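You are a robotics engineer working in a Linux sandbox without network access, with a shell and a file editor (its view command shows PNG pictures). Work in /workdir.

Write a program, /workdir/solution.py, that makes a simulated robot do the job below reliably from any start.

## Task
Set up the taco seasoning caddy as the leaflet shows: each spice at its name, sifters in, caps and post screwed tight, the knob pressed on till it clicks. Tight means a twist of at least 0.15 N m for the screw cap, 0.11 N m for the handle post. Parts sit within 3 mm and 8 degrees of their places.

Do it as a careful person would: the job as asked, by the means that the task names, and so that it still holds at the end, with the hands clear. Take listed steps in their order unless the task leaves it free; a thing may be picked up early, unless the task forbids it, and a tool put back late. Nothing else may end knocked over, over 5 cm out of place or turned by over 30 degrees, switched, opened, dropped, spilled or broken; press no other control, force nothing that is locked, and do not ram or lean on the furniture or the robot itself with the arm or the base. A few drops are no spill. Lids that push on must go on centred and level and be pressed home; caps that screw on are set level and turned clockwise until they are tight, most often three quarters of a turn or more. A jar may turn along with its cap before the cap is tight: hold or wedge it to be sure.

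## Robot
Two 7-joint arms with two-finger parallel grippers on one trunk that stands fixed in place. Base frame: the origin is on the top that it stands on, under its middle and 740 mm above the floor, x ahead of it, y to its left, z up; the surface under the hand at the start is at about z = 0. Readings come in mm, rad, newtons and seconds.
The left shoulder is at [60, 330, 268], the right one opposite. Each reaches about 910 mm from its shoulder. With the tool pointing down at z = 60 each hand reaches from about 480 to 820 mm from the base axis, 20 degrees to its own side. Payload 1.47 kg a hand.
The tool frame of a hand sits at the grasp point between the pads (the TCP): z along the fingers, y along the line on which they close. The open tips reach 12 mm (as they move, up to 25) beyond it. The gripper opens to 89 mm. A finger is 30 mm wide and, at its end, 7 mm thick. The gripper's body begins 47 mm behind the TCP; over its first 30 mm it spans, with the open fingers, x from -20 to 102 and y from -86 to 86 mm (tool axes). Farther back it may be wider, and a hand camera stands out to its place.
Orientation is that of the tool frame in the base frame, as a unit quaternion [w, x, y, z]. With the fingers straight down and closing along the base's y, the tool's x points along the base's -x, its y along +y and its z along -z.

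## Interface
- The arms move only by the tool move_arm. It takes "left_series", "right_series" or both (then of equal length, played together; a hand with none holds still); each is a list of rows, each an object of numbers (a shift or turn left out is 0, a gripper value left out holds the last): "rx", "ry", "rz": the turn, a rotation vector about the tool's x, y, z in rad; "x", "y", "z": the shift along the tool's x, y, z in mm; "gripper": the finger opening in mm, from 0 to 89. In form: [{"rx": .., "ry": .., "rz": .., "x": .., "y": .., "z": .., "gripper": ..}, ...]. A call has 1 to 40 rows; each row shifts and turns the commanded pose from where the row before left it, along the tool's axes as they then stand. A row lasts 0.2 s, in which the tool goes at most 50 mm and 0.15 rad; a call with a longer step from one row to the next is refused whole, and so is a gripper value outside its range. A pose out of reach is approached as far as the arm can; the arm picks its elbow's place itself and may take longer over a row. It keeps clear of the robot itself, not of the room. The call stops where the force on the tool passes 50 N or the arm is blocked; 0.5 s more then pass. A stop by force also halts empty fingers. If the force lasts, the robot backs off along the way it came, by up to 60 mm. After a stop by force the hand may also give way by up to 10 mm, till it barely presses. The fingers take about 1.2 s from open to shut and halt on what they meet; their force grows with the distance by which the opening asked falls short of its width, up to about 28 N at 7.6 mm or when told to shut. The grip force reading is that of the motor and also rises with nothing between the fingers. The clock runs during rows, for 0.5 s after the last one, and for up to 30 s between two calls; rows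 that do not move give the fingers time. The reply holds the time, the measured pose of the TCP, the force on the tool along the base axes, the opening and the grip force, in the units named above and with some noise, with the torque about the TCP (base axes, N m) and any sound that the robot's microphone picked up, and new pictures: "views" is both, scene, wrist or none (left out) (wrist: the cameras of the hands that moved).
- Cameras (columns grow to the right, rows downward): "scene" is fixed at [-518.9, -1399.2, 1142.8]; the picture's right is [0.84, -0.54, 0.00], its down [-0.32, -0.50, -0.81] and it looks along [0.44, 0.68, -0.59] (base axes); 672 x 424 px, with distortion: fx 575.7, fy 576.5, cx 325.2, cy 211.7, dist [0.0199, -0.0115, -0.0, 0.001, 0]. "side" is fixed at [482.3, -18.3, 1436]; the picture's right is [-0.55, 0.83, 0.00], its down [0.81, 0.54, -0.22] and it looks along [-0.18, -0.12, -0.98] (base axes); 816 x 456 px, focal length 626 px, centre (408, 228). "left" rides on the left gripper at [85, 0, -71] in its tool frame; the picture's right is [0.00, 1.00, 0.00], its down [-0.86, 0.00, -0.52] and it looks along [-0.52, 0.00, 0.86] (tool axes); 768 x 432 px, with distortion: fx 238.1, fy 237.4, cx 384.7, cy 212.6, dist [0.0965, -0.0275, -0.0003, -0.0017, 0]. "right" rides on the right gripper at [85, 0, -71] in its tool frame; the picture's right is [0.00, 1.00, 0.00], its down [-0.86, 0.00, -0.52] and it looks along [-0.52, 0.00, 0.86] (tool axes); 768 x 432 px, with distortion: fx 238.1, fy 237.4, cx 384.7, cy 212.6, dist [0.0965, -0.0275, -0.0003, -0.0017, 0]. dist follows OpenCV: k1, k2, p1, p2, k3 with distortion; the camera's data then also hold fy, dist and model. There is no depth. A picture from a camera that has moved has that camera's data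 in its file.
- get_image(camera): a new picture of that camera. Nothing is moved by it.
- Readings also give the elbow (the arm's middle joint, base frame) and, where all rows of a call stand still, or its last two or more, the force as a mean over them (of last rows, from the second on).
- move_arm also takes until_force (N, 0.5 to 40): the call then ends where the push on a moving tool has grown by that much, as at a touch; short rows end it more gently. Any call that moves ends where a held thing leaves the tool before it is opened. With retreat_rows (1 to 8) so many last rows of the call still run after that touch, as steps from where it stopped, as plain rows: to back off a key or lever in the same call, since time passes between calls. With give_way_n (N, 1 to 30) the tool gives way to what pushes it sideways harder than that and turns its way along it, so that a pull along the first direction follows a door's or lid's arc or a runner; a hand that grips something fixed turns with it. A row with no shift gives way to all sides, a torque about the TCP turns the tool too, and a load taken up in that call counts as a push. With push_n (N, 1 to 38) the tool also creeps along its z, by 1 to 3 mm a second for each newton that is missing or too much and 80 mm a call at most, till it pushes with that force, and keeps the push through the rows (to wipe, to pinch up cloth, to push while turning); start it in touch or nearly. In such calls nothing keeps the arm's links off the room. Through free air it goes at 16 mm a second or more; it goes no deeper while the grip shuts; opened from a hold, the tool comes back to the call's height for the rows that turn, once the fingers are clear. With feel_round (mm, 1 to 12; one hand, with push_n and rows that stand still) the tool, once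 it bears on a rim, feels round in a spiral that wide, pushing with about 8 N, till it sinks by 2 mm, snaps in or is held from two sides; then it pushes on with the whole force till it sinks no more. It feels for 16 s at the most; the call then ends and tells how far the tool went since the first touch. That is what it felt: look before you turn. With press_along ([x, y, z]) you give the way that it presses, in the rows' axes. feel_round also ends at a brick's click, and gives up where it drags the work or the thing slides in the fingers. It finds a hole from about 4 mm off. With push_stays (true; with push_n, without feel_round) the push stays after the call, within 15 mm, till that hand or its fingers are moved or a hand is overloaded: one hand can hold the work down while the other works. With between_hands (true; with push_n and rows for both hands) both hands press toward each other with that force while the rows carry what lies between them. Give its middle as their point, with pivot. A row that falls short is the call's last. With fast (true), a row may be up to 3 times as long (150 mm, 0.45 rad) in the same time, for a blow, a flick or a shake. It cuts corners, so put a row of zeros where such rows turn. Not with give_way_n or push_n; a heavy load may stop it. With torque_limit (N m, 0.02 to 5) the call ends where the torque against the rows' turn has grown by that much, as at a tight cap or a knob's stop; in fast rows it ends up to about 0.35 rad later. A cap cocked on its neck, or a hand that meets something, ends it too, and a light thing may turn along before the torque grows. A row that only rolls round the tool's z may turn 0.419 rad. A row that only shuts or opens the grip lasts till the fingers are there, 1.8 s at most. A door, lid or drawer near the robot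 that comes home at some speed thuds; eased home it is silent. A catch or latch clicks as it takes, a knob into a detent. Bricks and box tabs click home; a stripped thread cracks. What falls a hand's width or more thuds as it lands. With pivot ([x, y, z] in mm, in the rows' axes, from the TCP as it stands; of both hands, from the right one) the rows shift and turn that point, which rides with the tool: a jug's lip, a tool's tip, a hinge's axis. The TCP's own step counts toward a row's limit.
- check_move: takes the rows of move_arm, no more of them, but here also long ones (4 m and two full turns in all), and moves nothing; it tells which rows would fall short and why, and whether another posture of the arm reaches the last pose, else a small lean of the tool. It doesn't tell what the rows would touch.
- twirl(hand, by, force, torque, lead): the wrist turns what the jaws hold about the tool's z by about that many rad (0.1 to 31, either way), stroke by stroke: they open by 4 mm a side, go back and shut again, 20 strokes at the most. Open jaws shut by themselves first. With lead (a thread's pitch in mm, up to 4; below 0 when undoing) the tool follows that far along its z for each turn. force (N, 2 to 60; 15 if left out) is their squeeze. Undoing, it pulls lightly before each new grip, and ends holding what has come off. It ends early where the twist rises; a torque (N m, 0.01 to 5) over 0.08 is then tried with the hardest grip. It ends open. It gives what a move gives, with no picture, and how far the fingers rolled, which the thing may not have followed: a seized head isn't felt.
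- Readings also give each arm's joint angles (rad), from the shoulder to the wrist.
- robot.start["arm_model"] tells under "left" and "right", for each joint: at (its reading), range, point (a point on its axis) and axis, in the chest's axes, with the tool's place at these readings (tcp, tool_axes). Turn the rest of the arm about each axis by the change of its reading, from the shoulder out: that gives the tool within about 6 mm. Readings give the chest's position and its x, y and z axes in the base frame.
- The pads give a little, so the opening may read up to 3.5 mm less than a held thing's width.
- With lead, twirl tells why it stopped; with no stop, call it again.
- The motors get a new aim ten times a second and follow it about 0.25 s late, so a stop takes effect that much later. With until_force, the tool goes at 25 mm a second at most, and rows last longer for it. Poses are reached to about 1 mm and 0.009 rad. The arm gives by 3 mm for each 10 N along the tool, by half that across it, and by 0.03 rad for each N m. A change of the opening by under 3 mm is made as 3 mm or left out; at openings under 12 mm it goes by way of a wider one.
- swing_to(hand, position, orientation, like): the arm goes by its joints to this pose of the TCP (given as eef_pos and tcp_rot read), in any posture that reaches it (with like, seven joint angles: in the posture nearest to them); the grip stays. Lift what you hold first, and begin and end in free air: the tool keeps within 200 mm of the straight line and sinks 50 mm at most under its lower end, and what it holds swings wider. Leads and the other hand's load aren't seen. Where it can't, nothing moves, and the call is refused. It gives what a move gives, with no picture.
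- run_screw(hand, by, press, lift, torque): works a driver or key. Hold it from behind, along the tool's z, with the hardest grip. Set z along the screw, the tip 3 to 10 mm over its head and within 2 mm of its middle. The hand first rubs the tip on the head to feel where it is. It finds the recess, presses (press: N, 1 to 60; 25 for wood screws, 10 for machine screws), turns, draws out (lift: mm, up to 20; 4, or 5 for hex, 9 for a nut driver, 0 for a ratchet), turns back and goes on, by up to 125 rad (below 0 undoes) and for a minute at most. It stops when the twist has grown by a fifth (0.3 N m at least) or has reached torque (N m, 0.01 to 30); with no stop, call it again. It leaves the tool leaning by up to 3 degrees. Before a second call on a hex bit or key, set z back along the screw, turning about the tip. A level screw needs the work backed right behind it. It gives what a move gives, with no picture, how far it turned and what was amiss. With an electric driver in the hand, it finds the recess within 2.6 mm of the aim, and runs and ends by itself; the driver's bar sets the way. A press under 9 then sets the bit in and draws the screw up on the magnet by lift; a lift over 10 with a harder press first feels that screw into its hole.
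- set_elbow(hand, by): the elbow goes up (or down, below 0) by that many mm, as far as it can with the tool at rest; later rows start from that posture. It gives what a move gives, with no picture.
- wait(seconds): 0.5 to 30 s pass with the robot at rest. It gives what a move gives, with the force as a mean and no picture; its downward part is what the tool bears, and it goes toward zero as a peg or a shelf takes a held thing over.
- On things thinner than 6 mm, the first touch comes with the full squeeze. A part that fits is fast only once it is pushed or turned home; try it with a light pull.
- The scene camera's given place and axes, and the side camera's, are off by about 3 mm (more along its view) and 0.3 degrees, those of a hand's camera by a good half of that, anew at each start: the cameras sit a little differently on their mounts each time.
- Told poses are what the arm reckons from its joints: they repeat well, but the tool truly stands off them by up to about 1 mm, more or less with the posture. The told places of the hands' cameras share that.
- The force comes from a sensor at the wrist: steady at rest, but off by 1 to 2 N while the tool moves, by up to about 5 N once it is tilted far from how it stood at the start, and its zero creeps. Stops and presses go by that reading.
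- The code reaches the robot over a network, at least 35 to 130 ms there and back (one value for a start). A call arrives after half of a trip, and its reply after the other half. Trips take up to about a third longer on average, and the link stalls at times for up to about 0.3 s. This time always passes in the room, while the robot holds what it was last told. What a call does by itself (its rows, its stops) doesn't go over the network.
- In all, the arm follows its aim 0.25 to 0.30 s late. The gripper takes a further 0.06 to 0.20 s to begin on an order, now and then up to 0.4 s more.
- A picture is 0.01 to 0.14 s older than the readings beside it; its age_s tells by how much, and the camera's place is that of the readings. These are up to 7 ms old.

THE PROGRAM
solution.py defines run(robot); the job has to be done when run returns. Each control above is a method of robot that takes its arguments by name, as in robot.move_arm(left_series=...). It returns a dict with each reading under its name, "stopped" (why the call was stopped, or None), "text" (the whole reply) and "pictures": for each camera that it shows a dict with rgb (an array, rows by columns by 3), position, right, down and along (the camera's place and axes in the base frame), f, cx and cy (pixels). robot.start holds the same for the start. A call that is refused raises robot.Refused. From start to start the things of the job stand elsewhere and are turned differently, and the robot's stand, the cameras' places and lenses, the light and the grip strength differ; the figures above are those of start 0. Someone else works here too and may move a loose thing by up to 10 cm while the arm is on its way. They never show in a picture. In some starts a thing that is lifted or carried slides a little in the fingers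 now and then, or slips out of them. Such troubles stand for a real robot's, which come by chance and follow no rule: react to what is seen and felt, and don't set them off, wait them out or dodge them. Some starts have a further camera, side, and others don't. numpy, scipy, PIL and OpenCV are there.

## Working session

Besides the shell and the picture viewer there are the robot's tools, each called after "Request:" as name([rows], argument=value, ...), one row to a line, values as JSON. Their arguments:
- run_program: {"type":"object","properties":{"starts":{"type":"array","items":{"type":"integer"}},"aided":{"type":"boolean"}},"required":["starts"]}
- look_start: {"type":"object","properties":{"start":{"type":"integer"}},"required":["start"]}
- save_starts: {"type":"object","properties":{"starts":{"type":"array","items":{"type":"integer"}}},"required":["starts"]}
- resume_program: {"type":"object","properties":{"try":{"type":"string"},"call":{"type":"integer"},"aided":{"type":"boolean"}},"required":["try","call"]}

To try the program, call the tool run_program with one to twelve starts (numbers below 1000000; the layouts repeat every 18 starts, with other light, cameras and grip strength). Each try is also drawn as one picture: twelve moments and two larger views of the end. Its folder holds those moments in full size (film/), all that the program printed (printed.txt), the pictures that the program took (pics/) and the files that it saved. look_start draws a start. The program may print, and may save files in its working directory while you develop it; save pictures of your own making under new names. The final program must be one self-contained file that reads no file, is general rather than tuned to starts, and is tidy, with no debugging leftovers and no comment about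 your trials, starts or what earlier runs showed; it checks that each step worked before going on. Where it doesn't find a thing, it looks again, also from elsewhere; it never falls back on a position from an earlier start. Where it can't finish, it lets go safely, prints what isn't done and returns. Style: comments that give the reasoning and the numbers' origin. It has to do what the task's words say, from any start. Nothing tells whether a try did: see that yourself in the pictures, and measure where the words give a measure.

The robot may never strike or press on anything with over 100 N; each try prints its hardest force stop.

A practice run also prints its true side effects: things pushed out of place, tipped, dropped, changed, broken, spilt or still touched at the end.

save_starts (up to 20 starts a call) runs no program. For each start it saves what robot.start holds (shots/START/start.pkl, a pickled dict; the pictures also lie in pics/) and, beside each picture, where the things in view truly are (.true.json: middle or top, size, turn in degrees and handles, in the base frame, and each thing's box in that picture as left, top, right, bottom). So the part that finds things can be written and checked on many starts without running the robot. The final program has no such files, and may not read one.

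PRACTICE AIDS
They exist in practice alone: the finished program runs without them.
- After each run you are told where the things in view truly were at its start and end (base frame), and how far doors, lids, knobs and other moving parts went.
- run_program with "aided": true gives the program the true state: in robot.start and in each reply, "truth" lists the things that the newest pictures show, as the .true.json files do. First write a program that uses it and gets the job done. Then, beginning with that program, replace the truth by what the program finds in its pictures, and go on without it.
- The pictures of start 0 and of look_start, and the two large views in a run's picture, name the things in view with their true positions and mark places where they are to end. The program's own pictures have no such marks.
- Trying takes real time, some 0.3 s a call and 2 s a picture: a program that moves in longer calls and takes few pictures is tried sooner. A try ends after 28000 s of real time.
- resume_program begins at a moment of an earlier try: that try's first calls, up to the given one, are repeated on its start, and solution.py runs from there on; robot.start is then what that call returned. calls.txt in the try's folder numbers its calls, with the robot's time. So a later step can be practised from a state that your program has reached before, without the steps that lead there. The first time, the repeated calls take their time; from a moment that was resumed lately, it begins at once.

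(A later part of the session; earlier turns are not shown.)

```bash
cd /workdir; cat src/50_room.py src/60_plan.py
```

```text
# ---------------------------------------------------------------- what is in the way

class Solid:
    """A box whose upright edges are rounded; with radius = half width it is a cylinder."""

    def __init__(self, T, half_x, half_y, bottom, top, radius=0.0):
        self.inverse = np.linalg.inv(T @ pose((0, 0, (bottom + top) / 2)))
        self.half, self.radius = np.array([half_x, half_y, (top - bottom) / 2]), radius

    def distance(self, points):
        q = np.abs(apply(self.inverse, points)) - self.half
        x, y, z = q[..., 0] + self.radius, q[..., 1] + self.radius, q[..., 2]
        side = np.hypot(np.maximum(x, 0), np.maximum(y, 0)) + np.minimum(np.maximum(x, y), 0) - self.radius
        return np.hypot(np.maximum(side, 0), np.maximum(z, 0)) + np.minimum(np.maximum(side, z), 0)


def cylinder(T, radius, bottom, top):
    return Solid(T, radius, radius, bottom, top, radius)


def solids_of(part):
    if part.kind is SHAKER:
        return [Solid(part.T, 21, 21, 0, 65, 5), cylinder(part.T, 17.3, 60, 82)]
    if part.kind is SIFTER:
        return [cylinder(part.T, 14, 0, 8), cylinder(part.T, 17.2, 7.5, 13.5)]
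    return [cylinder(part.T, part.kind.radius, 0, part.kind.height)]


def finger_balls(opening):
    """The fingers as rows of (x, y, z, radius) in the tool frame: 30 wide, 7 thick at the tip, then 12."""
    half, tip, across = opening / 2, finger_reach(opening), np.linspace(-15, 15, 5)
    finger = np.vstack([grid(across, (half, half + 7), (tip,), (0,)),
                        grid(across, (half, half + 12), tip - np.array([8, 20, 34]), (0,))])
    return np.vstack([finger, finger * (1, -1, 1, 1)])


def body_balls(opening):
    """The rest of the hand, with about 5 mm to spare all round."""
    half, tip = opening / 2, finger_reach(opening)
    links = np.array([(0, half + 18, tip - 50, 16), (0, half + 27, tip - 68, 18), (0, 46 + half / 2, -66, 22)])
    return np.vstack([links, links * (1, -1, 1, 1),
                      grid((-12, 12), (-36, -12, 12, 36), (-72, -100), (29,)),      # housing
                      grid((55, 86), (-8, 8), (-74,), (27,)),                       # camera on its bracket
                      grid((-56,), (-12, 12), (-118, -148), (27,)),                 # box on the wrist
                      grid((0,), (0,), (-140, -190, -240, -280), (55,))])           # wrist


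def hand_balls(opening):
    return np.vstack([finger_balls(opening), body_balls(opening)])


def clearance(balls, poses, solids):
    """For each tool pose, the least distance between the balls and the solids (at most 60)."""
    poses = np.reshape(poses, (-1, 4, 4))
    points = balls[:, :3] @ poses[:, :3, :3].transpose(0, 2, 1) + poses[:, None, :3, 3]
    least = np.full(len(poses), 60.0)
    span = (norm(balls[:, :3]) + balls[:, 3]).max()
    for solid in solids:
        near = solid.distance(poses[:, :3, 3]) < span + least
        if near.any():
            least[near] = np.minimum(least[near], (solid.distance(points[near]) - balls[:, 3]).min(1))
    return least


class Room:
    """Where everything stands, as far as it has been seen."""

    def __init__(self, arms):
        # Each arm's foot, first link and shoulder (which the robot gives a wide berth), and the trunk's pole.
        self.fixed = [cylinder(pose((*arm.base, 0)), *sizes) for arm in arms for sizes in ((64, 0, 14), (52, 0, 330), (80, 200, 350))]
        self.fixed.append(Solid(np.eye(4), 75, 60, 0, 900, 45))
        self.caddy, self.leaflet = None, None
        self.mats, self.parts = {}, []      # the mats go by side: 1 is left, -1 right
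        self.pegs = []          # the little peg that the post is parked on
        self.mounted = {}       # part: its pose in the caddy's frame

    def add_leaflet(self, T):
        """The card stands against the wall, under a shelf that comes as far forward as its foot."""
        self.leaflet = T
        self.fixed += [Solid(T @ LEAFLET_FACE, 150, 211, -150, 2), Solid(T @ pose((395, 0, 0)), 200, 2000, -100, 1500),
                       Solid(T @ pose((200, 0, 0)), 215, 2000, 585, 1500)]

    def move_caddy(self, T):
        self.caddy = T
        for part, local in self.mounted.items():
            part.T = T @ local

    def loose(self, kind):
        return [part for part in self.parts if part.kind is kind and part not in self.mounted]

    def strays(self, kind):
        """The loose parts that have fallen onto the caddy, in the way of the work."""
        return [part for part in self.loose(kind) if norm(part.centre[:2] - self.caddy[:2, 3]) < 110]

    def ground(self):
        """What parts may rest on, and fingertips may come within a millimetre of."""
        solids = [Solid(np.eye(4), 3000, 3000, -500, 0), *self.mats.values()]
        if self.caddy is not None:
            solids.append(cylinder(self.caddy, 115, -50, FLOOR))
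        return solids

    def things(self, but=()):
        solids = self.fixed + self.pegs + [s for part in self.parts if part not in but for s in solids_of(part)]
        if self.caddy is not None:
            solids += [Solid(self.caddy @ T, 24.8, 24.8, -5, 16, 6) for T in POCKETS] + [cylinder(self.caddy, 4, 0, 36)]
        return solids

    def height(self, xy):
        """The height of the ground at these places."""
        points = at_height(np.reshape(xy, (-1, 2)), 1.0)
        return np.max([(s.distance(points) < 0) * (s.half[2] - s.inverse[2, 3]) for s in self.ground()[1:]]
                      + [np.zeros(len(points))], 0)

    def places(self, centre, half_x, half_y, step=5):
        """A grid of places on the ground, less those inside the robot, the leaflet or the wall."""
        xy = grid(np.arange(-half_x, half_x, step), np.arange(-half_y, half_y, step)) + centre[:2]
        places = np.c_[xy, self.height(xy)]
        return places[np.min([s.distance(places + 5 * UP) for s in self.fixed], 0) > 3]

    def perches(self):
        """Places above the caddy's floor where a part may have come to rest: the pockets' walls, the shakers."""
        xy = grid(*[np.arange(-100, 101, 5)] * 2)
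        tops = [apply(p.T, at_height(xy[norm(xy) < 21], p.kind.height)) for p in self.mounted]
        return np.vstack([apply(self.caddy, at_height(xy[norm(xy) < 101], FLOOR + 14))] + tops)

    def blinds(self, but=()):
        """The corners of what may hide a part from a camera."""
        hulls = [part.hull for part in self.parts if part not in but]
        return hulls + ([] if self.leaflet is None else [apply(self.leaflet, LEAFLET_HULL)])


# ---------------------------------------------------------------- planning grasps and ways

def approach(kind):
    """The last stretch to a grasp runs straight along the fingers, from 25 mm or more clear of the part."""
    return max(55, kind.height - kind.pinch + kind.depth + 25)


def spins(kind):
    """The turns about its axis that leave a part the same; for round ones, enough to choose from."""
    return np.arange(0, 360, 90 if kind.square else 15) * DEG


def holds(kind):
    """All ways to hold a part, as (cost, lean against its axis, whether it will do for putting the
    part in, tool pose in the part's frame). The fingers always close across the axis, through a point
    at the kind's pinch height. That point may also lie near a corner of the pads, which lets a leaning
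    hand pinch things close to the table. A long part that is hemmed in may be taken by another end."""
    spots = [(0, kind.pinch, kind.depth, 0), (1.5, kind.pinch, kind.depth / 2, 0)]
    spots += [(cost, kind.pinch, depth, way * shift) for way in (-1, 1) for cost, depth, shift in
              ((2, kind.depth, 8), (3, kind.depth / 2, 9), (5, 1.5, 12.5))]
    spots += [(12, pinch, 6, 0) for pinch in {POST: (14, 60, 118), SHAKER: (18,)}.get(kind, ())]
    ways = []
    for spin, lean in grid(spins(kind), np.arange(-180, 180, 5) * DEG):
        R = pointing((0, 0, 0), spin, lean)[:3, :3]
        for cost, pinch, depth, shift in spots:
            ways.append((cost, lean, pinch == kind.pinch and abs(lean) < kind.lean + 0.01,
                         pose(pinch * UP - R @ (shift, 0, finger_reach(kind.width) - depth), R)))
    return [np.array(column) for column in zip(*ways)]


def held_balls(part, grasp):
    """The held part's rims and middle, in the tool frame; grasp is the part's pose in that frame."""
    kind = part.kind
    rings = np.vstack([at_height(kind.outline, z) for z in np.linspace(0, kind.height, 2 + int(kind.height / 35))])
    return np.c_[apply(grasp, rings), np.zeros(len(rings))]


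def lean_of(grasp):
    """The tool's lean against the axis of the part that it holds."""
    return np.arctan2(grasp[0, 2], -grasp[2, 2])


def tips(kind):
    """The tilts at which a part may be set down. Flat ones settle by themselves from up to 55 degrees;
    on their edge they are best let go leaning towards their foot, or they may fall back on their head."""
    return DEG * np.array((0, 20, 40, 85, 90, 180) if kind.flat else (0, 90))


def can_set(lean, extra=0.0):
    """Close to the table the hand can lean 45 degrees towards its camera and 60 away from it."""
    return (lean > -46 * DEG - extra) & (lean < 61 * DEG + extra)


def can_leave(arm, T, joints, kind):
    """Whether the arm, at T with these joints, can also draw back and go straight up."""
    return all(arm.solve(P, joints, 2.7) is not None for P in (backed(T, approach(kind)), shifted(T, 60 * UP)))


def roll_cost(joints):
    return 3 * max(0, abs(joints[6]) - 1.6) + 10 * max(0, abs(joints[6]) - 2.3)


def raise_clear(poses, first, last, balls, solids):
    """Sets the heights of a way that runs from one height to another. Tells whether it clears the solids."""
    poses[:, 2, 3] = min(first, last)
    blocked = np.ones(len(poses), bool)
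    while blocked.any() and poses[:, 2, 3].max() < 280:
        blocked[blocked] = clearance(balls, poses[blocked], solids) < 10
        poses[blocked, 2, 3] += 8
    # One hump with gentle flanks, widened by a step because the arm cuts corners.
    z = np.r_[first, poses[:, 2, 3], last]
    z = np.maximum(np.maximum(z[:-2], z[2:]), z[1:-1])
    z = (z - 30 * np.abs(np.subtract.outer(np.arange(len(z)), np.arange(len(z))))).max(1)
    poses[:, 2, 3] = np.minimum(np.maximum.accumulate(z), np.maximum.accumulate(z[::-1])[::-1])
    return not blocked.any()


class Planner:
    def __init__(self, room):
        self.room = room
        self.holds = {kind: holds(kind) for kind in KINDS}
        self.failed = []        # tool poses at which a grasp came to nothing

    def fits(self, part, T, play, beside=(), gap=0.8):
        """The room that the hand has for coming in to T round the part and shutting, or None.
        It may come close to the ground and to the parts beside; the rest counts as room."""
        width, room = part.kind.width, self.room
        way = [backed(T, d) for d in (0, 12, 30, approach(part.kind))] + [shifted(T, 25 * UP)]
        close = room.ground() + [s for other in beside for s in solids_of(other)]
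        if clearance(hand_balls(width), T, close)[0] < gap:
            return None
        least = clearance(hand_balls(width + play), way, room.things([part, *beside])).min()
        if least < gap + 0.7 or clearance(hand_balls(width + play), way, close).min() < gap:
            return None
        return least

    def settings(self, arm, part, grasp, seats, beside, gap=0.8):
        """The tool poses, best first, that put the held part into one of the seats."""
        rated = []
        for seat in seats:
            T = seat @ np.linalg.inv(grasp)
            least = self.fits(part, T, 8, beside, gap)
            joints = None if least is None else arm.solve(T)
            if joints is not None and can_leave(arm, T, joints, part.kind):
                cost = 0.5 * angle_between(T, arm.tool) + roll_cost(joints)
                if part.kind is POST and seat[2, 3] > FLOOR:
                    # It must be well into its thread before it is let go: leave the wrist room to turn.
                    cost = 3 * abs(joints[6] + 2.2 * arm.sense)
                rated.append((cost + max(0, 10 - least), T))
        return [T for _, T in sorted(rated, key=lambda r: r[0])]

    def grasp(self, arm, part, seats, beside, near=None):
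        """The best grasp as (tool pose, play of the open fingers, whether it goes straight to a seat), or None.
        If none goes straight, the next best is the one that sets the part on the table most upright."""
        kind, T_part = part.kind, part.T
        if not kind.square:
            # A round part has no front: take the one that makes its y level.
            T_part = T_part @ pose(R=about_z(bearing(T_part[2, :2]) if tilt(T_part) > 0.1 else -bearing(T_part[:, 0])))
        costs, leans, proper, local = self.holds[kind]
        tools = T_part @ local
        slant = np.arccos(np.clip(-tools[:, 2, 2], -1, 1))
        costs = np.where(slant < 62 * DEG, costs + 2 * slant, np.inf)
        if near is not None:
            costs += 3 * angle_between(tools, near)
        for T in self.failed:
            costs += 6 * (angle_between(tools, T) < 0.35) * (norm(tools[:, :3, 3] - T[:3, 3]) < 25)
        # The cheap test for the ground comes first, for all at once.
        left = np.flatnonzero(np.isfinite(costs))
        costs[left[clearance(hand_balls(kind.width), tools[left], self.room.ground()) < 0.8]] = np.inf
        under = [p for p in beside if norm(p.centre[:2] - part.centre[:2]) < 30]
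        for tip in (None, *tips(kind)):
            ends = leans - np.sign(leans) * (tip or 0)
            # A part that is to be turned over is taken with the fingers closing level.
            usable = proper if tip is None else can_set(ends) & (np.abs(tools[:, 2, 1]) < 0.2)

            @functools.cache
            def leads_on(i):
                grasp = np.linalg.inv(local[i])
                if tip is None:
                    return bool(self.settings(arm, part, grasp, seats[::len(seats) // 4], beside))
                return next(self.put_downs(arm, part, grasp, [tip]), None) is not None

            # Where a hold leads does not depend on its spin round the part.
            per_spin = len(leans) // len(spins(kind))
            best = self.cheapest(arm, part, tools, np.where(usable, costs + 8 * np.abs(ends), np.inf), under,
                                 lambda i: leads_on(i % per_spin))
            if best:
                return *best, tip is None
        return None

    def cheapest(self, arm, part, tools, costs, under, will_do):
        """Of these tool poses, the cheapest that the hand can get to and lift from, and the fingers' play."""
        best, best_cost, reach, width = None, np.inf, {}, part.kind.width
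        order = np.argsort(costs)[:np.isfinite(costs).sum()]
        for block in (order[i:i + 200] for i in range(0, len(order), 200)):
            # Testing many at once for plain collisions is far quicker than the full test of each.
            block = block[costs[block] < best_cost]
            block = block[(clearance(hand_balls(width + 8), tools[block], self.room.things([part, *under])) > 1.5)
                          & (clearance(body_balls(width), tools[block], solids_of(part)) > -3)]
            for i in block:
                T, key = tools[i], tools[i, :3, :3].tobytes()
                if costs[i] >= best_cost:
                    return best
                if key not in reach:
                    reach[key] = arm.solve(T)
                if reach[key] is None:
                    continue
                rooms = [(self.fits(part, T, play, under), play) for play in (14, 8)]
                rated = [(0.7 * max(0, 10 - least) + 0.5 * (14 - play), play) for least, play in rooms if least is not None]
                cost = costs[i] + min(rated)[0] + roll_cost(reach[key]) if rated else np.inf
                if cost < best_cost and can_leave(arm, T, reach[key], part.kind) and will_do(i):
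                    best, best_cost = (T, min(rated)[1]), cost
        return best

    def free_spots(self, arm, part):
        """Level places with room all round, the best first. They are on the arm's mat or behind it,
        and well in from its outer edge, since the table beyond may be in use or at an end."""
        mat = np.linalg.inv(self.room.mats[arm.side].inverse)[:2, 3]
        places = self.room.places(mat + (90, -30 * arm.side), 191, 101, 20)
        ring = circle(part.kind.radius + max(12, part.kind.height / 2))
        level = np.ptp(self.room.height(places[:, None, :2] + ring).reshape(len(places), -1), axis=1) == 0
        space = np.min([s.distance(places + 10 * UP) for s in self.room.things([part])], 0)
        # The hand can lean the most, both ways, at about 500 mm from the arm's foot.
        merit = np.minimum(space, 110) - 0.4 * np.abs(norm(places[:, :2] - arm.base) - 500)
        merit[~level | (space < norm(ring[0]) + 5)] = -np.inf
        spots = []
        while len(spots) < 6 and np.isfinite(merit).any():
            spots.append(places[merit.argmax()])
            merit[norm(places - spots[-1]) < 55] = -np.inf
        return spots

    def put_downs(self, arm, part, grasp, tilts):
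        """Yields tool poses that set the part on the table, at each of these tilts in turn."""
        kind, lean = part.kind, lean_of(grasp)
        for tip in tilts:
            slant = lean - np.sign(lean or 1) * tip
            R = pointing((0, 0, 0), 0, slant)[:3, :3] @ grasp[:3, :3]
            rest = pose(-R @ kind.middle * (1, 1, 0) - UP * (kind.hull @ R[2]).min(), R)
            # A flat part may be let go a few mm up, if the corners of the fingers reach the table first.
            short = 1 - clearance(hand_balls(kind.width), rest @ np.linalg.inv(grasp), self.room.ground()[:1])[0]
            if can_set(slant, 4 * DEG) and short < (10 if kind.flat else 2):
                for spot in self.free_spots(arm, part):
                    rests = [pose(spot + max(0, short) * UP, about_z(yaw * DEG)) @ rest for yaw in range(0, 360, 20)]
                    for T in self.settings(arm, part, grasp, rests, (), gap=0):
                        if tip == 0 or kind.flat or self.could_right(arm, part, T @ grasp):
                            yield T

    def could_right(self, arm, part, T):
        """Whether a part that lay at T could be taken with the hand leaning 35 degrees over its top."""
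        kind = part.kind
        tool = backed(pointing(apply(T, kind.pinch * UP), bearing(T[:, 2]), -35 * DEG), finger_reach(kind.width) - kind.depth)
        way = [tool, backed(tool, approach(kind))]
        return arm.solve(tool, roll=2) is not None and clearance(hand_balls(kind.width + 14), way, self.room.things([part])).min() > 15

    def shove(self, arm, part):
        """For a part that is too hemmed in to grasp: a pose of the shut fingers behind it and a stroke
        that pushes it some 55 mm into the open, or None."""
        room, hull, fingers = self.room, part.hull, hand_balls(0)
        things, ground, body = room.things([part]), room.ground(), held_balls(part, part.T)

        def ease(xy):
            """The hand is at its freest 450 mm from the arm's foot, and well ahead of the trunk."""
            out = norm(xy - arm.base)
            return -0.05 * abs(out - 450) - max(0, 260 - out, out - 680) - max(0, 200 - xy[0])

        rated = []
        for way in at_height(circle(1, 24), 0):
            slides = [pose(way * d + 3 * UP) for d in (0, 15, 30, 45, 60)]
            space = np.minimum(clearance(body, slides, things + ground[-1:]), 45)
            gain = space[-1] - space[0] + ease((part.centre + 60 * way)[:2]) - ease(part.centre[:2])
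            if gain > 0 and space.min() > min(space[0], 2) - 2 and clearance(body, slides, ground).min() > -1:
                rated.append((gain, way))
        # Low down, so as not to topple it; best with the fingers' edges first, which stand square.
        choices = grid(hull[:, 2].min() + np.array([4, 10, 18]), (0, 25, -25, 45, -45), (0, 180, 90, 270), (21, 36, 51))
        for _, way in sorted(rated, key=lambda r: -r[0]):
            for height, lean, yaw, gap in choices[choices[:, 0] < hull[:, 2].max() - 3]:
                behind = part.centre + way * (((hull - part.centre) @ way).min() - gap)
                T = backed(pointing((*behind[:2], height), bearing(way) + yaw * DEG, lean * DEG), finger_reach(0))
                coming = [backed(T, d) for d in (0, 15, 40, 80)]
                going = [shifted(T, way * d) for d in np.linspace(0, gap + 45, 4)]
                if clearance(fingers, coming, solids_of(part)).min() > 1 and clearance(fingers, coming + going, things + ground).min() > 1.5 \
                        and all(arm.solve(P) is not None for P in (T, coming[-1], going[-1])):
                    return T, (gap + 45) * way
        return None

    def route(self, arm, goal, balls, solids):
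        """Waypoints from the arm's pose to the goal that keep 10 mm clear of everything, or None.
        The way is as low as it can be, and goes round the caddy rather than over it, so that a part
        that slips does not fall far, nor in among the shakers."""
        start = arm.tool
        a, b = start[:2, 3], goal[:2, 3]
        first = arm.solve(start, arm.joints * (1, 1, 0, 1, 1, 1, 1), roll=3.0)
        last = arm.solve(goal, roll=3.0)
        if first is None or last is None:
            return None
        # Of the two ways to turn round, the one that the last joint's range allows.
        M = goal[:3, :3] @ start[:3, :3].T
        short = np.arctan2(M[1, 0] - M[0, 1], M[0, 0] + M[1, 1])
        needed = arm.sense * (last[0] - first[0] - last[6] + first[6])
        yaw = short + 2 * np.pi * round((needed - short) / (2 * np.pi))
        rest = turn_vector(start[:3, :3].T @ about_z(-yaw) @ goal[:3, :3])
        vias = [(a + b) / 2]
        if norm(b - a) > 120:
            vias += [v for v in np.vstack([circle(165, 10, self.room.caddy[:2, 3]), circle(90, 6, vias[0])])
                     if norm(v - a) + norm(v - b) < 1.6 * norm(b - a)]
        # The hand changes its lean evenly on the way, or else, where the arm cannot follow that, late or early.
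        for begin, end in ((0, 1), (0.5, 1), (0, 0.5)):
            ways = []
            for via in vias:
                legs = np.cumsum([0, norm(via - a) + 1e-3, norm(b - via) + 1e-3])
                t = np.linspace(0, 1, int(max(legs[2] / 20, (abs(yaw) + norm(rest) / (end - begin)) / 0.13)) + 2)
                poses = np.tile(np.eye(4), (len(t), 1, 1))
                poses[:, :3, :3] = about_z(t * yaw) @ start[:3, :3] @ turn(np.outer(np.interp(t, (begin, end), (0, 1)), rest))
                for k in (0, 1):
                    poses[:, k, 3] = np.interp(t * legs[2], legs, (a[k], via[k], b[k]))
                if raise_clear(poses, start[2, 3], goal[2, 3], balls, solids):
                    over = norm(poses[:, :2, 3] - self.room.caddy[:2, 3]) < 60
                    ways.append((legs[2] * np.mean(30 + poses[:, 2, 3] - poses[:, 2, 3].min() + 200 * over), poses))
            for _, poses in sorted(ways, key=lambda w: w[0]):
                joints = first
                for T in poses[1::2]:
                    joints = None if joints is None else arm.solve(T, joints, roll=max(2.7, abs(first[6]) + 0.1))
                if joints is not None:
                    return [*poses, goal]
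        return None
```

```bash
cd /workdir; cat src/70_look.py src/90_job.py
```

```text
# ---------------------------------------------------------------- getting about and looking

SAFE = 195              # with the TCP this high, the empty hand passes over the post on its peg
CAMERA = (85, 0, -71)   # in the tool frame; it looks 31 degrees off the fingers


class Scout:
    """Moves the empty hands about, and keeps the room up to date from what they see."""

    def __init__(self, room):
        self.room = room
        self.doubts = []        # finds at which a pick came to nothing

    def is_free(self, poses, margin):
        return clearance(hand_balls(70), poses, self.room.things()).min() > margin

    def lifted(self, arm, T, joints=None):
        """T at a height to travel at, with a free straight way between the two. If it has to be, the hand is
        also drawn back along its fingers or towards the middle of the arm's reach, and set upright."""
        inward = arm.base + 380 * unit(T[:2, 3] - arm.base) - T[:2, 3]
        lean = turn_vector((np.linalg.inv(T) @ pointing(T[:3, 3], yaw_of(T)))[:3, :3])
        things, balls, rated = self.room.things(), hand_balls(50), []
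        for righted, share, back, height in grid((0, 0.5, 1), np.linspace(0, 1, 9), (0, 1), (SAFE, SAFE + 35)):
            rise = max(0, height - T[2, 3])
            shift = np.r_[share * inward - back * rise * T[:2, 2], rise]
            way = [shifted(T, t * shift) @ pose(R=turn(t * righted * lean)) for t in np.linspace(0.2, 1, 9)]
            if self.is_free(way[-1:], 14) and arm.solve(way[-1], joints, np.pi) is not None:
                rated.append((clearance(balls, way, things).min(), way[-1]))
                if rated[-1][0] > 2:
                    break
        if not rated:
            raise NoWay(f'the {arm.name} hand cannot get above {T[:2, 3].round()}')
        return max(rated, key=lambda r: r[0])[1]

    def legs(self, arm, start, end, splits=3):
        """Joint angles to swing through, or None. A swing that would bulge into something is cut in two."""
        path = np.array([arm.forward(joints)[0] for joints in np.linspace(start, end, 25)])
        if path[:, 2, 3].min() > SAFE - 25 and self.is_free(path[1:-1], 10):
            return [end]
        half_way = (path[0, :3, 3] + path[-1, :3, 3]) / 2
        for shift in ((0, 0, 0), (0, 0, 40), (*80 * unit(arm.base - half_way[:2]), 40)) if splits else ():
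            middle = pose(half_way + shift, path[12, :3, :3])
            joints = arm.solve(middle, (start + end) / 2, np.pi)
            if joints is not None and self.is_free([middle], 14):
                halves = [self.legs(arm, a, b, splits - 1) for a, b in ((start, joints), (joints, end))]
                if all(halves):
                    return halves[0] + halves[1]
        return None

    def travel(self, arm, goal):
        """Goes by the joints, which also brings the elbow back to the top; up and over if need be."""
        over, end = goal, arm.solve(goal, roll=np.pi)
        legs = end is not None and self.legs(arm, arm.joints, end, 0)
        if not legs:
            up, over = self.lifted(arm, arm.aim, arm.joints), self.lifted(arm, goal)
            if not np.allclose(up, arm.aim):
                arm.move(up)
            legs = self.legs(arm, arm.joints, arm.solve(over, roll=np.pi))
        if not legs:
            raise NoWay(f'there is no free way for the {arm.name} hand')
        for joints in legs:
            arm.swing(over if joints is legs[-1] else arm.forward(joints)[0], joints)
        if not np.allclose(over, goal):
            arm.move(goal)

    def park(self, arm):
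        self.travel(arm, pointing((300, arm.side * 580, 240), arm.side * 30 * DEG))

    def visit(self, arm, poses, most=9):
        """A picture from each of the poses that can be got to."""
        shots = []
        for T in poses:
            if len(shots) < most and arm.solve(T, roll=2.7) is not None and self.is_free([T], 12):
                try:
                    self.travel(arm, T)
                except NoWay:
                    continue
                shots.append(arm.look())
        return shots

    def scan(self, arm, x=340):
        """Straight down from 310 mm, where a picture takes in 1000 by 550 mm, along the arm's side."""
        T = pointing((0, 0, 0), -arm.side * 90 * DEG, 31 * DEG)
        return self.visit(arm, [shifted(T, (x, arm.side * y, 310) - apply(T, CAMERA)) for y in (590, 440, 290, 140, -10)])

    def views(self, arm, point, angles=(-55, 55, -110, 110, 0), most=2):
        """Close pictures of a point from several sides; the angles count from the side away from the arm."""
        # Near the trunk or its own foot, and at the end of its reach, the hand has to stand off and look across.
        away = np.array([max(point[0], 200), point[1]]) - arm.base
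        over = np.r_[arm.base + np.clip(norm(away), 260, 640) * unit(away), max(175, point[2] + 85)]
        yaws = bearing(away) + DEG * np.array(angles)
        return self.visit(arm, [pointing(over + about_z(yaw)[:, 0] * 25, yaw) for yaw in yaws], most)

    def calibrate(self, arm, angles):
        """Seen from four sides, the caddy must stay in one place: that shows how the camera really sits."""
        shots = self.views(arm, self.room.caddy[:3, 3], angles, 4)
        T, change = fit(CADDY, self.room.caddy, shots, (3, 3, 0, 0, 0, 0.03, 1.7, 1.7, 3, 0.004, 0.004, 0.004),
                        (5, 4, 3, 2, 1.5, 1, 1, 1))
        arm.camera.mount = change @ arm.camera.mount
        self.room.move_caddy(T)
        return shots

    def find_furniture(self, shots):
        """The caddy, the leaflet behind it, and a mat on each side. Tells whether all four were found:
        each has a support of 0.4 or more, and a chance line-up of other edges about 0.2."""
        room = self.room
        caddy, quality = find_standing(CADDY, grid(np.arange(180, 560, 9), np.arange(-400, 400, 9), np.arange(0, 72, 9) * DEG), shots)

        def near_caddy(model, x, y):
            around = grid(np.arange(-80, 81, 8) + x, np.arange(-96, 97, 8) + y, np.arange(-20, 21, 4) * DEG)
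            return find_standing(model, around + (*caddy[:2, 3], 0), shots)

        leaflet = near_caddy(LEAFLET, 200, 0)
        mats = [near_caddy(marking(oblong(*halves, 12, 2), MAT, 0, spacing=15), 0, side * 280) for side, halves in MATS.items()]
        if min(quality, *(q for _, q in (leaflet, *mats))) < 0.27:
            return False
        room.move_caddy(caddy)
        room.add_leaflet(leaflet[0])
        room.mats = {side: Solid(T, *MATS[side], -50, MAT, 12) for side, (T, _) in zip(MATS, mats)}
        return True

    def follow_caddy(self, shots):
        """The caddy stands loose and creeps under the work. Tells whether it is still about there."""
        for shot in shots:
            shot.hide(self.room.blinds())
        T = fit(CADDY, self.room.caddy, shots, (2, 2, 0, 0, 0, 0.025))[0]
        seen = support(CADDY, T[None], shots)[0][0] > 0.25
        if seen:
            self.room.move_caddy(T)
        return seen

    def refind_caddy(self, shots):
        """Searches 130 mm and 36 degrees round its last pose; a turn of 72 would confuse the pockets."""
        if not self.follow_caddy(shots):
            T = self.room.caddy
            for shot in shots:
                shot.hide([])
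            T, quality = find_standing(CADDY, grid(*[np.arange(-130, 131, 6)] * 2, np.arange(-33, 34, 6) * DEG)
                                       + (*T[:2, 3], bearing(T[:, 0])), shots)
            if quality > 0.15:
                self.room.move_caddy(T)
                self.follow_caddy(shots)

    def take_stock(self, shots, kinds, sides):
        """Finds the loose parts of these kinds afresh, on the left (1) or right (-1) of the table or both."""
        room = self.room

        def within(points):
            return np.any([side * (points[..., 1] - room.caddy[1, 3]) > -150 for side in sides], 0)

        room.parts = [p for p in room.parts if p.kind not in kinds or p in room.mounted or p.kept or not within(p.centre)]
        for shot in shots:
            shot.hide(room.blinds())
        places = room.places(np.array([340, 0]), 360, 760)
        places = np.vstack([places[within(places)], room.perches()])
        for kind in kinds:
            known = [*room.mounted, *room.loose(kind)]
            taken = [p.name for p in known if p.kind is kind]
            found = find(kind, places, shots, known) if len(taken) < kind.count else []
            for part in found:
                part.rating /= 1 + sum(overlap(part, d) for d in self.doubts if d.kind is kind)
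            found = [part for part in found if part.rating > 4]
            for part in found:
                # A fallen part is the rarer thing, and so is more often a label or a shadow that looks like one.
                part.rating /= 1 + 0.4 * (tilt(part.T) > 0.8)
            found.sort(key=lambda p: -p.rating)
            room.parts += name_shakers(found, shots, taken) if kind is SHAKER else found[:kind.count - len(taken)]

    def refit(self, part, shots):
        """Corrects a part's pose from close pictures; the last of them must still show it there."""
        kind, room = part.kind, self.room
        for shot in shots:
            shot.hide(room.blinds([part]))
        # Glass shows edges within edges, so a shaker's fit may stick: it is begun from several places.
        offsets = np.vstack([np.zeros(2), circle(3, 6 if kind is SHAKER else 3)])
        found = best_fit(kind, [shifted(part.T, (x, y, 0)) for x, y in offsets], shots, (6, 4, 3, 2, 1.5, 1, 1))
        # From so near, a part has a support of 0.3 to 0.7, and its empty place less than 0.2.
        if min(found.quality, support(kind.model, found.T[None], shots[-1:])[0][0]) < 0.22:
            raise Trouble(f'the {part.name} is not where it was seen')
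        part.T, part.quality = self.settled(kind, found.T), found.quality

    def settled(self, kind, T):
        """Takes the small errors of tilt and height out of the pose of a part that rests on level ground."""
        up, k = T[2, :3], np.abs(T[2, :3]).argmax()
        face = np.eye(3)[k] * np.sign(up[k]) if kind.square or k == 2 else unit(up * (1, 1, 0))
        # One end may be up on a mat; a tilt of less than half that is an error of the fit.
        if norm(np.cross(face, up)) * (kind.width if k == 2 else max(kind.width, kind.height)) > MAT / 2:
            return T
        R = T[:3, :3] @ turn(np.cross(face, up))
        T = pose(apply(T, kind.middle) - R @ kind.middle, R)
        hull = apply(T, kind.hull)
        gaps = self.room.height(hull[:, :2]) - hull[:, 2].min()
        gap = gaps[np.abs(gaps).argmin()]
        return shifted(T, gap * UP) if abs(gap) < MAT / 2 else T

# ---------------------------------------------------------------- the job

class Job:
    def __init__(self, robot):
        readings = dict(robot.start)
        self.left, self.right = self.arms = [Arm(robot, name, readings) for name in ('left', 'right')]
        self.room = Room(self.arms)
        self.scout, self.planner = Scout(self.room), Planner(self.room)
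        self.workers = {arm: Worker(arm, self.room, self.scout, self.planner) for arm in self.arms}
        self.kinds = {self.left: (SHAKER, POST), self.right: (SIFTER, CAP, KNOB)}   # what lies on each side
        self.slots = []
        self.arm, self.slot = self.left, None       # the ones at work

    def use(self, arm):
        """Only one arm is over the table at a time."""
        if arm is not self.arm:
            self.scout.park(self.arm)
            self.arm = arm
        return self.workers[arm]

    def survey(self):
        scout, room, scans = self.scout, self.room, {arm: [] for arm in self.arms}
        for arm in sorted(self.arms, key=lambda a: a.side * a.aim[1, 3]):
            arm.move(pointing((340, arm.side * 450, 280), bearing(arm.aim[:, 0])))
        for x in (340, 280, 400):
            for arm in self.arms:
                self.use(arm)
                scans[arm] += scout.scan(arm, x)
                learn_wood(arm.camera, scans[arm])
            if scout.find_furniture(scans[self.left] + scans[self.right]):
                break
        else:
            raise Trouble('the caddy, the leaflet or a mat is not to be seen')
        close = []
        for angles in ((-135, -45, 45, 135), (-90, 0, 90, 180)):
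            for arm in sorted(self.arms, key=lambda a: a is not self.arm):
                self.use(arm)
                close += scout.calibrate(arm, angles)
            pockets, margin = read_pockets(room.caddy, close)
            if margin > 0.3:        # five labels clearly seen win by about 0.7
                break
        else:
            raise Trouble('the names on the caddy cannot be read')
        for spice, k in pockets.items():
            shaker = Slot(room, SHAKER, spice, POCKETS[k])
            sifter = Slot(room, SIFTER, 'sifter of ' + spice, POCKETS[k], shaker)
            self.slots += [shaker, sifter, Slot(room, CAP, 'cap of ' + spice, POCKETS[k], sifter)]
        post = Slot(room, POST, 'post', np.eye(4))
        self.slots += [post, Slot(room, KNOB, 'knob', np.eye(4), post)]
        for arm in self.arms:
            scout.take_stock(scans[arm], self.kinds[arm], [arm.side])
        room.pegs = [cylinder(part.T, 3, 0, 10) for part in room.parts if part.kind is POST and tilt(part.T) < 0.1]

    def todo(self, kind):
        return sorted((s for s in self.slots if s.kind is kind and not s.done), key=lambda s: s.tries)

    def options(self, kind):
        """Yields open slots, each with a part and an arm for it. What has fallen onto the caddy has to
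        go first; what gave trouble, tilts or lies comes last."""
        slots, loose = self.todo(kind), self.room.strays(kind) or self.room.loose(kind)
        pairs = [(s, p) for s in slots for p in loose if p.name == s.name] if kind is SHAKER else [(slots[0], p) for p in loose]
        pairs.sort(key=lambda sp: (sp[0].tries, tilt(sp[1].T) > 0.1, tilt(sp[1].T) > 0.8))
        for arm in sorted(self.arms, key=lambda a: kind not in self.kinds[a]):
            for slot, part in pairs:
                # An arm works on its own side and on the caddy, never under the other arm.
                if arm.side * (part.centre[1] - self.room.caddy[1, 3]) > -150:
                    yield slot, part, arm

    def choose(self, kind):
        """The first of the options that has a grasp, with that grasp."""
        for slot, part, arm in self.options(kind):
            plan = self.workers[arm].plan(part, slot)
            if plan:
                return slot, part, arm, plan
        return None

    def make_room(self, kind):
        """Nothing can be grasped: pushes a part into the open, or takes away a shaker that hems it in."""
        for self.slot, part, arm in self.options(kind):
            if self.planner.shove(arm, part):
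                self.use(arm).shove(part)
                raise Trouble(f'the {part.name} was pushed into the open')
        for _, part, arm in self.options(kind) if self.room.strays(kind) else ():
            shakers = [s for s in self.slots if s.kind is SHAKER and s.done]
            # With three of them out, the hand has all the room that it can get.
            for slot in sorted(shakers, key=lambda s: norm((s.part.centre - part.centre)[:2]))[:-2]:
                if self.take_out(slot, arm):
                    raise Trouble(f'the {slot.name} was taken out to get at the {part.name}')
        raise Lost(f'no {kind.name} is to be found or grasped')

    def take_out(self, slot, arm):
        """Sets a shaker on the table with whatever is on it, if it can be grasped."""
        shaker, worker = slot.part, self.workers[arm]
        slot.empty()
        plan = worker.plan(shaker, slot)
        if plan is None:
            slot.finish(shaker)
            return False
        self.slot = slot
        self.use(arm).pick(shaker, slot, plan)
        worker.lay_down()
        shaker.kept = True
        return True

    def advance(self, kind):
        """Gets one more part of this kind into its slot and fastens it."""
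        # Shakers that were taken out go back as soon as the part that was among them is on the table.
        dug_out = kind is not SHAKER and self.todo(SHAKER)
        if dug_out and not self.room.strays(kind):
            return self.advance(SHAKER)
        slot = next((s for s in self.todo(kind) if s.part), None)
        if slot is None:
            choice = self.choose(kind)
            if choice is None and not dug_out:
                self.search_all(kind)
                choice = self.choose(kind)
            if choice is None:
                return self.make_room(kind)
            slot, part, arm, plan = choice
        self.slot = slot
        slot.tries += 1
        if slot.part is None:
            worker = self.use(arm)
            if not worker.pick(part, slot, plan) or dug_out:
                worker.lay_down()
                raise Trouble(f'the {part.name} was set down for a better grasp')
            worker.insert(slot)
            if kind is POST:
                worker.start_thread(kind.torque)
            worker.let_go()
            slot.fill(part, worker.inspect(slot))
        self.workers[self.arm].fasten(slot)

    def look_again(self, kind):
        """After any trouble: empties the hand, sees what the slot holds, and where all loose parts are."""
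        arm, scout, slot = self.arm, self.scout, self.slot
        worker = self.workers[arm]
        worker.free_hand()
        shots = [arm.look()] + scout.views(arm, arm.tool[:3, 3] * (1, 1, 0)) + scout.scan(arm)
        scout.refind_caddy(shots)
        if slot and not slot.done:
            close = scout.views(arm, apply(slot.seats(slot.kind.rest)[0], slot.kind.middle)) or [arm.look()]
            height = worker.sitting(slot, close)
            slot.empty()
            if height is not None:
                slot.fill(Part(slot.kind, np.eye(4)), height)
            shots += close
        scout.take_stock(shots, [k for k in KINDS if k is kind or k in self.kinds[arm] or self.todo(k) and k is SHAKER], [arm.side])

    def search_all(self, kind):
        """Looks over the whole table with both hands, from other places than before."""
        shots = []
        for arm in sorted(self.arms, key=lambda a: a is not self.arm):
            self.use(arm)
            shots += self.scout.scan(arm, 230) + self.scout.scan(arm, 450)
            shots += self.scout.views(arm, self.room.caddy[:3, 3] + 100 * UP, (-100, 0, 100), 3)
        self.scout.take_stock(shots, [kind], [1, -1])

    def run(self):
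        """The leaflet's order: shakers, sifters, caps, post, knob."""
        self.survey()
        for kind in KINDS:
            upset, patience = False, 28
            while self.todo(kind):
                try:
                    if upset:
                        self.look_again(kind)
                    upset = False
                    self.advance(kind)
                except Trouble as trouble:
                    # Righting one fallen part may take four rounds; a fruitless search is hardly worth more than three.
                    upset, patience = True, patience - (8 if isinstance(trouble, Lost) else 1)
                    if patience < 0:
                        raise
                    print(f'{trouble}; looking again')

    def leave(self):
        self.workers[self.arm].free_hand()
        self.scout.park(self.arm)


def run(robot):
    job = Job(robot)
    for step in (job.run, job.leave):
        try:
            step()
        except Exception as trouble:        # whatever it was, the hand is still to be emptied and drawn clear
            print(f'Stopped: {trouble}')
    missing = [slot.name for slot in job.slots if not slot.done] if job.slots else ['everything']
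    print('Not done: ' + ', '.join(missing) if missing else 'The caddy is set up.')
```

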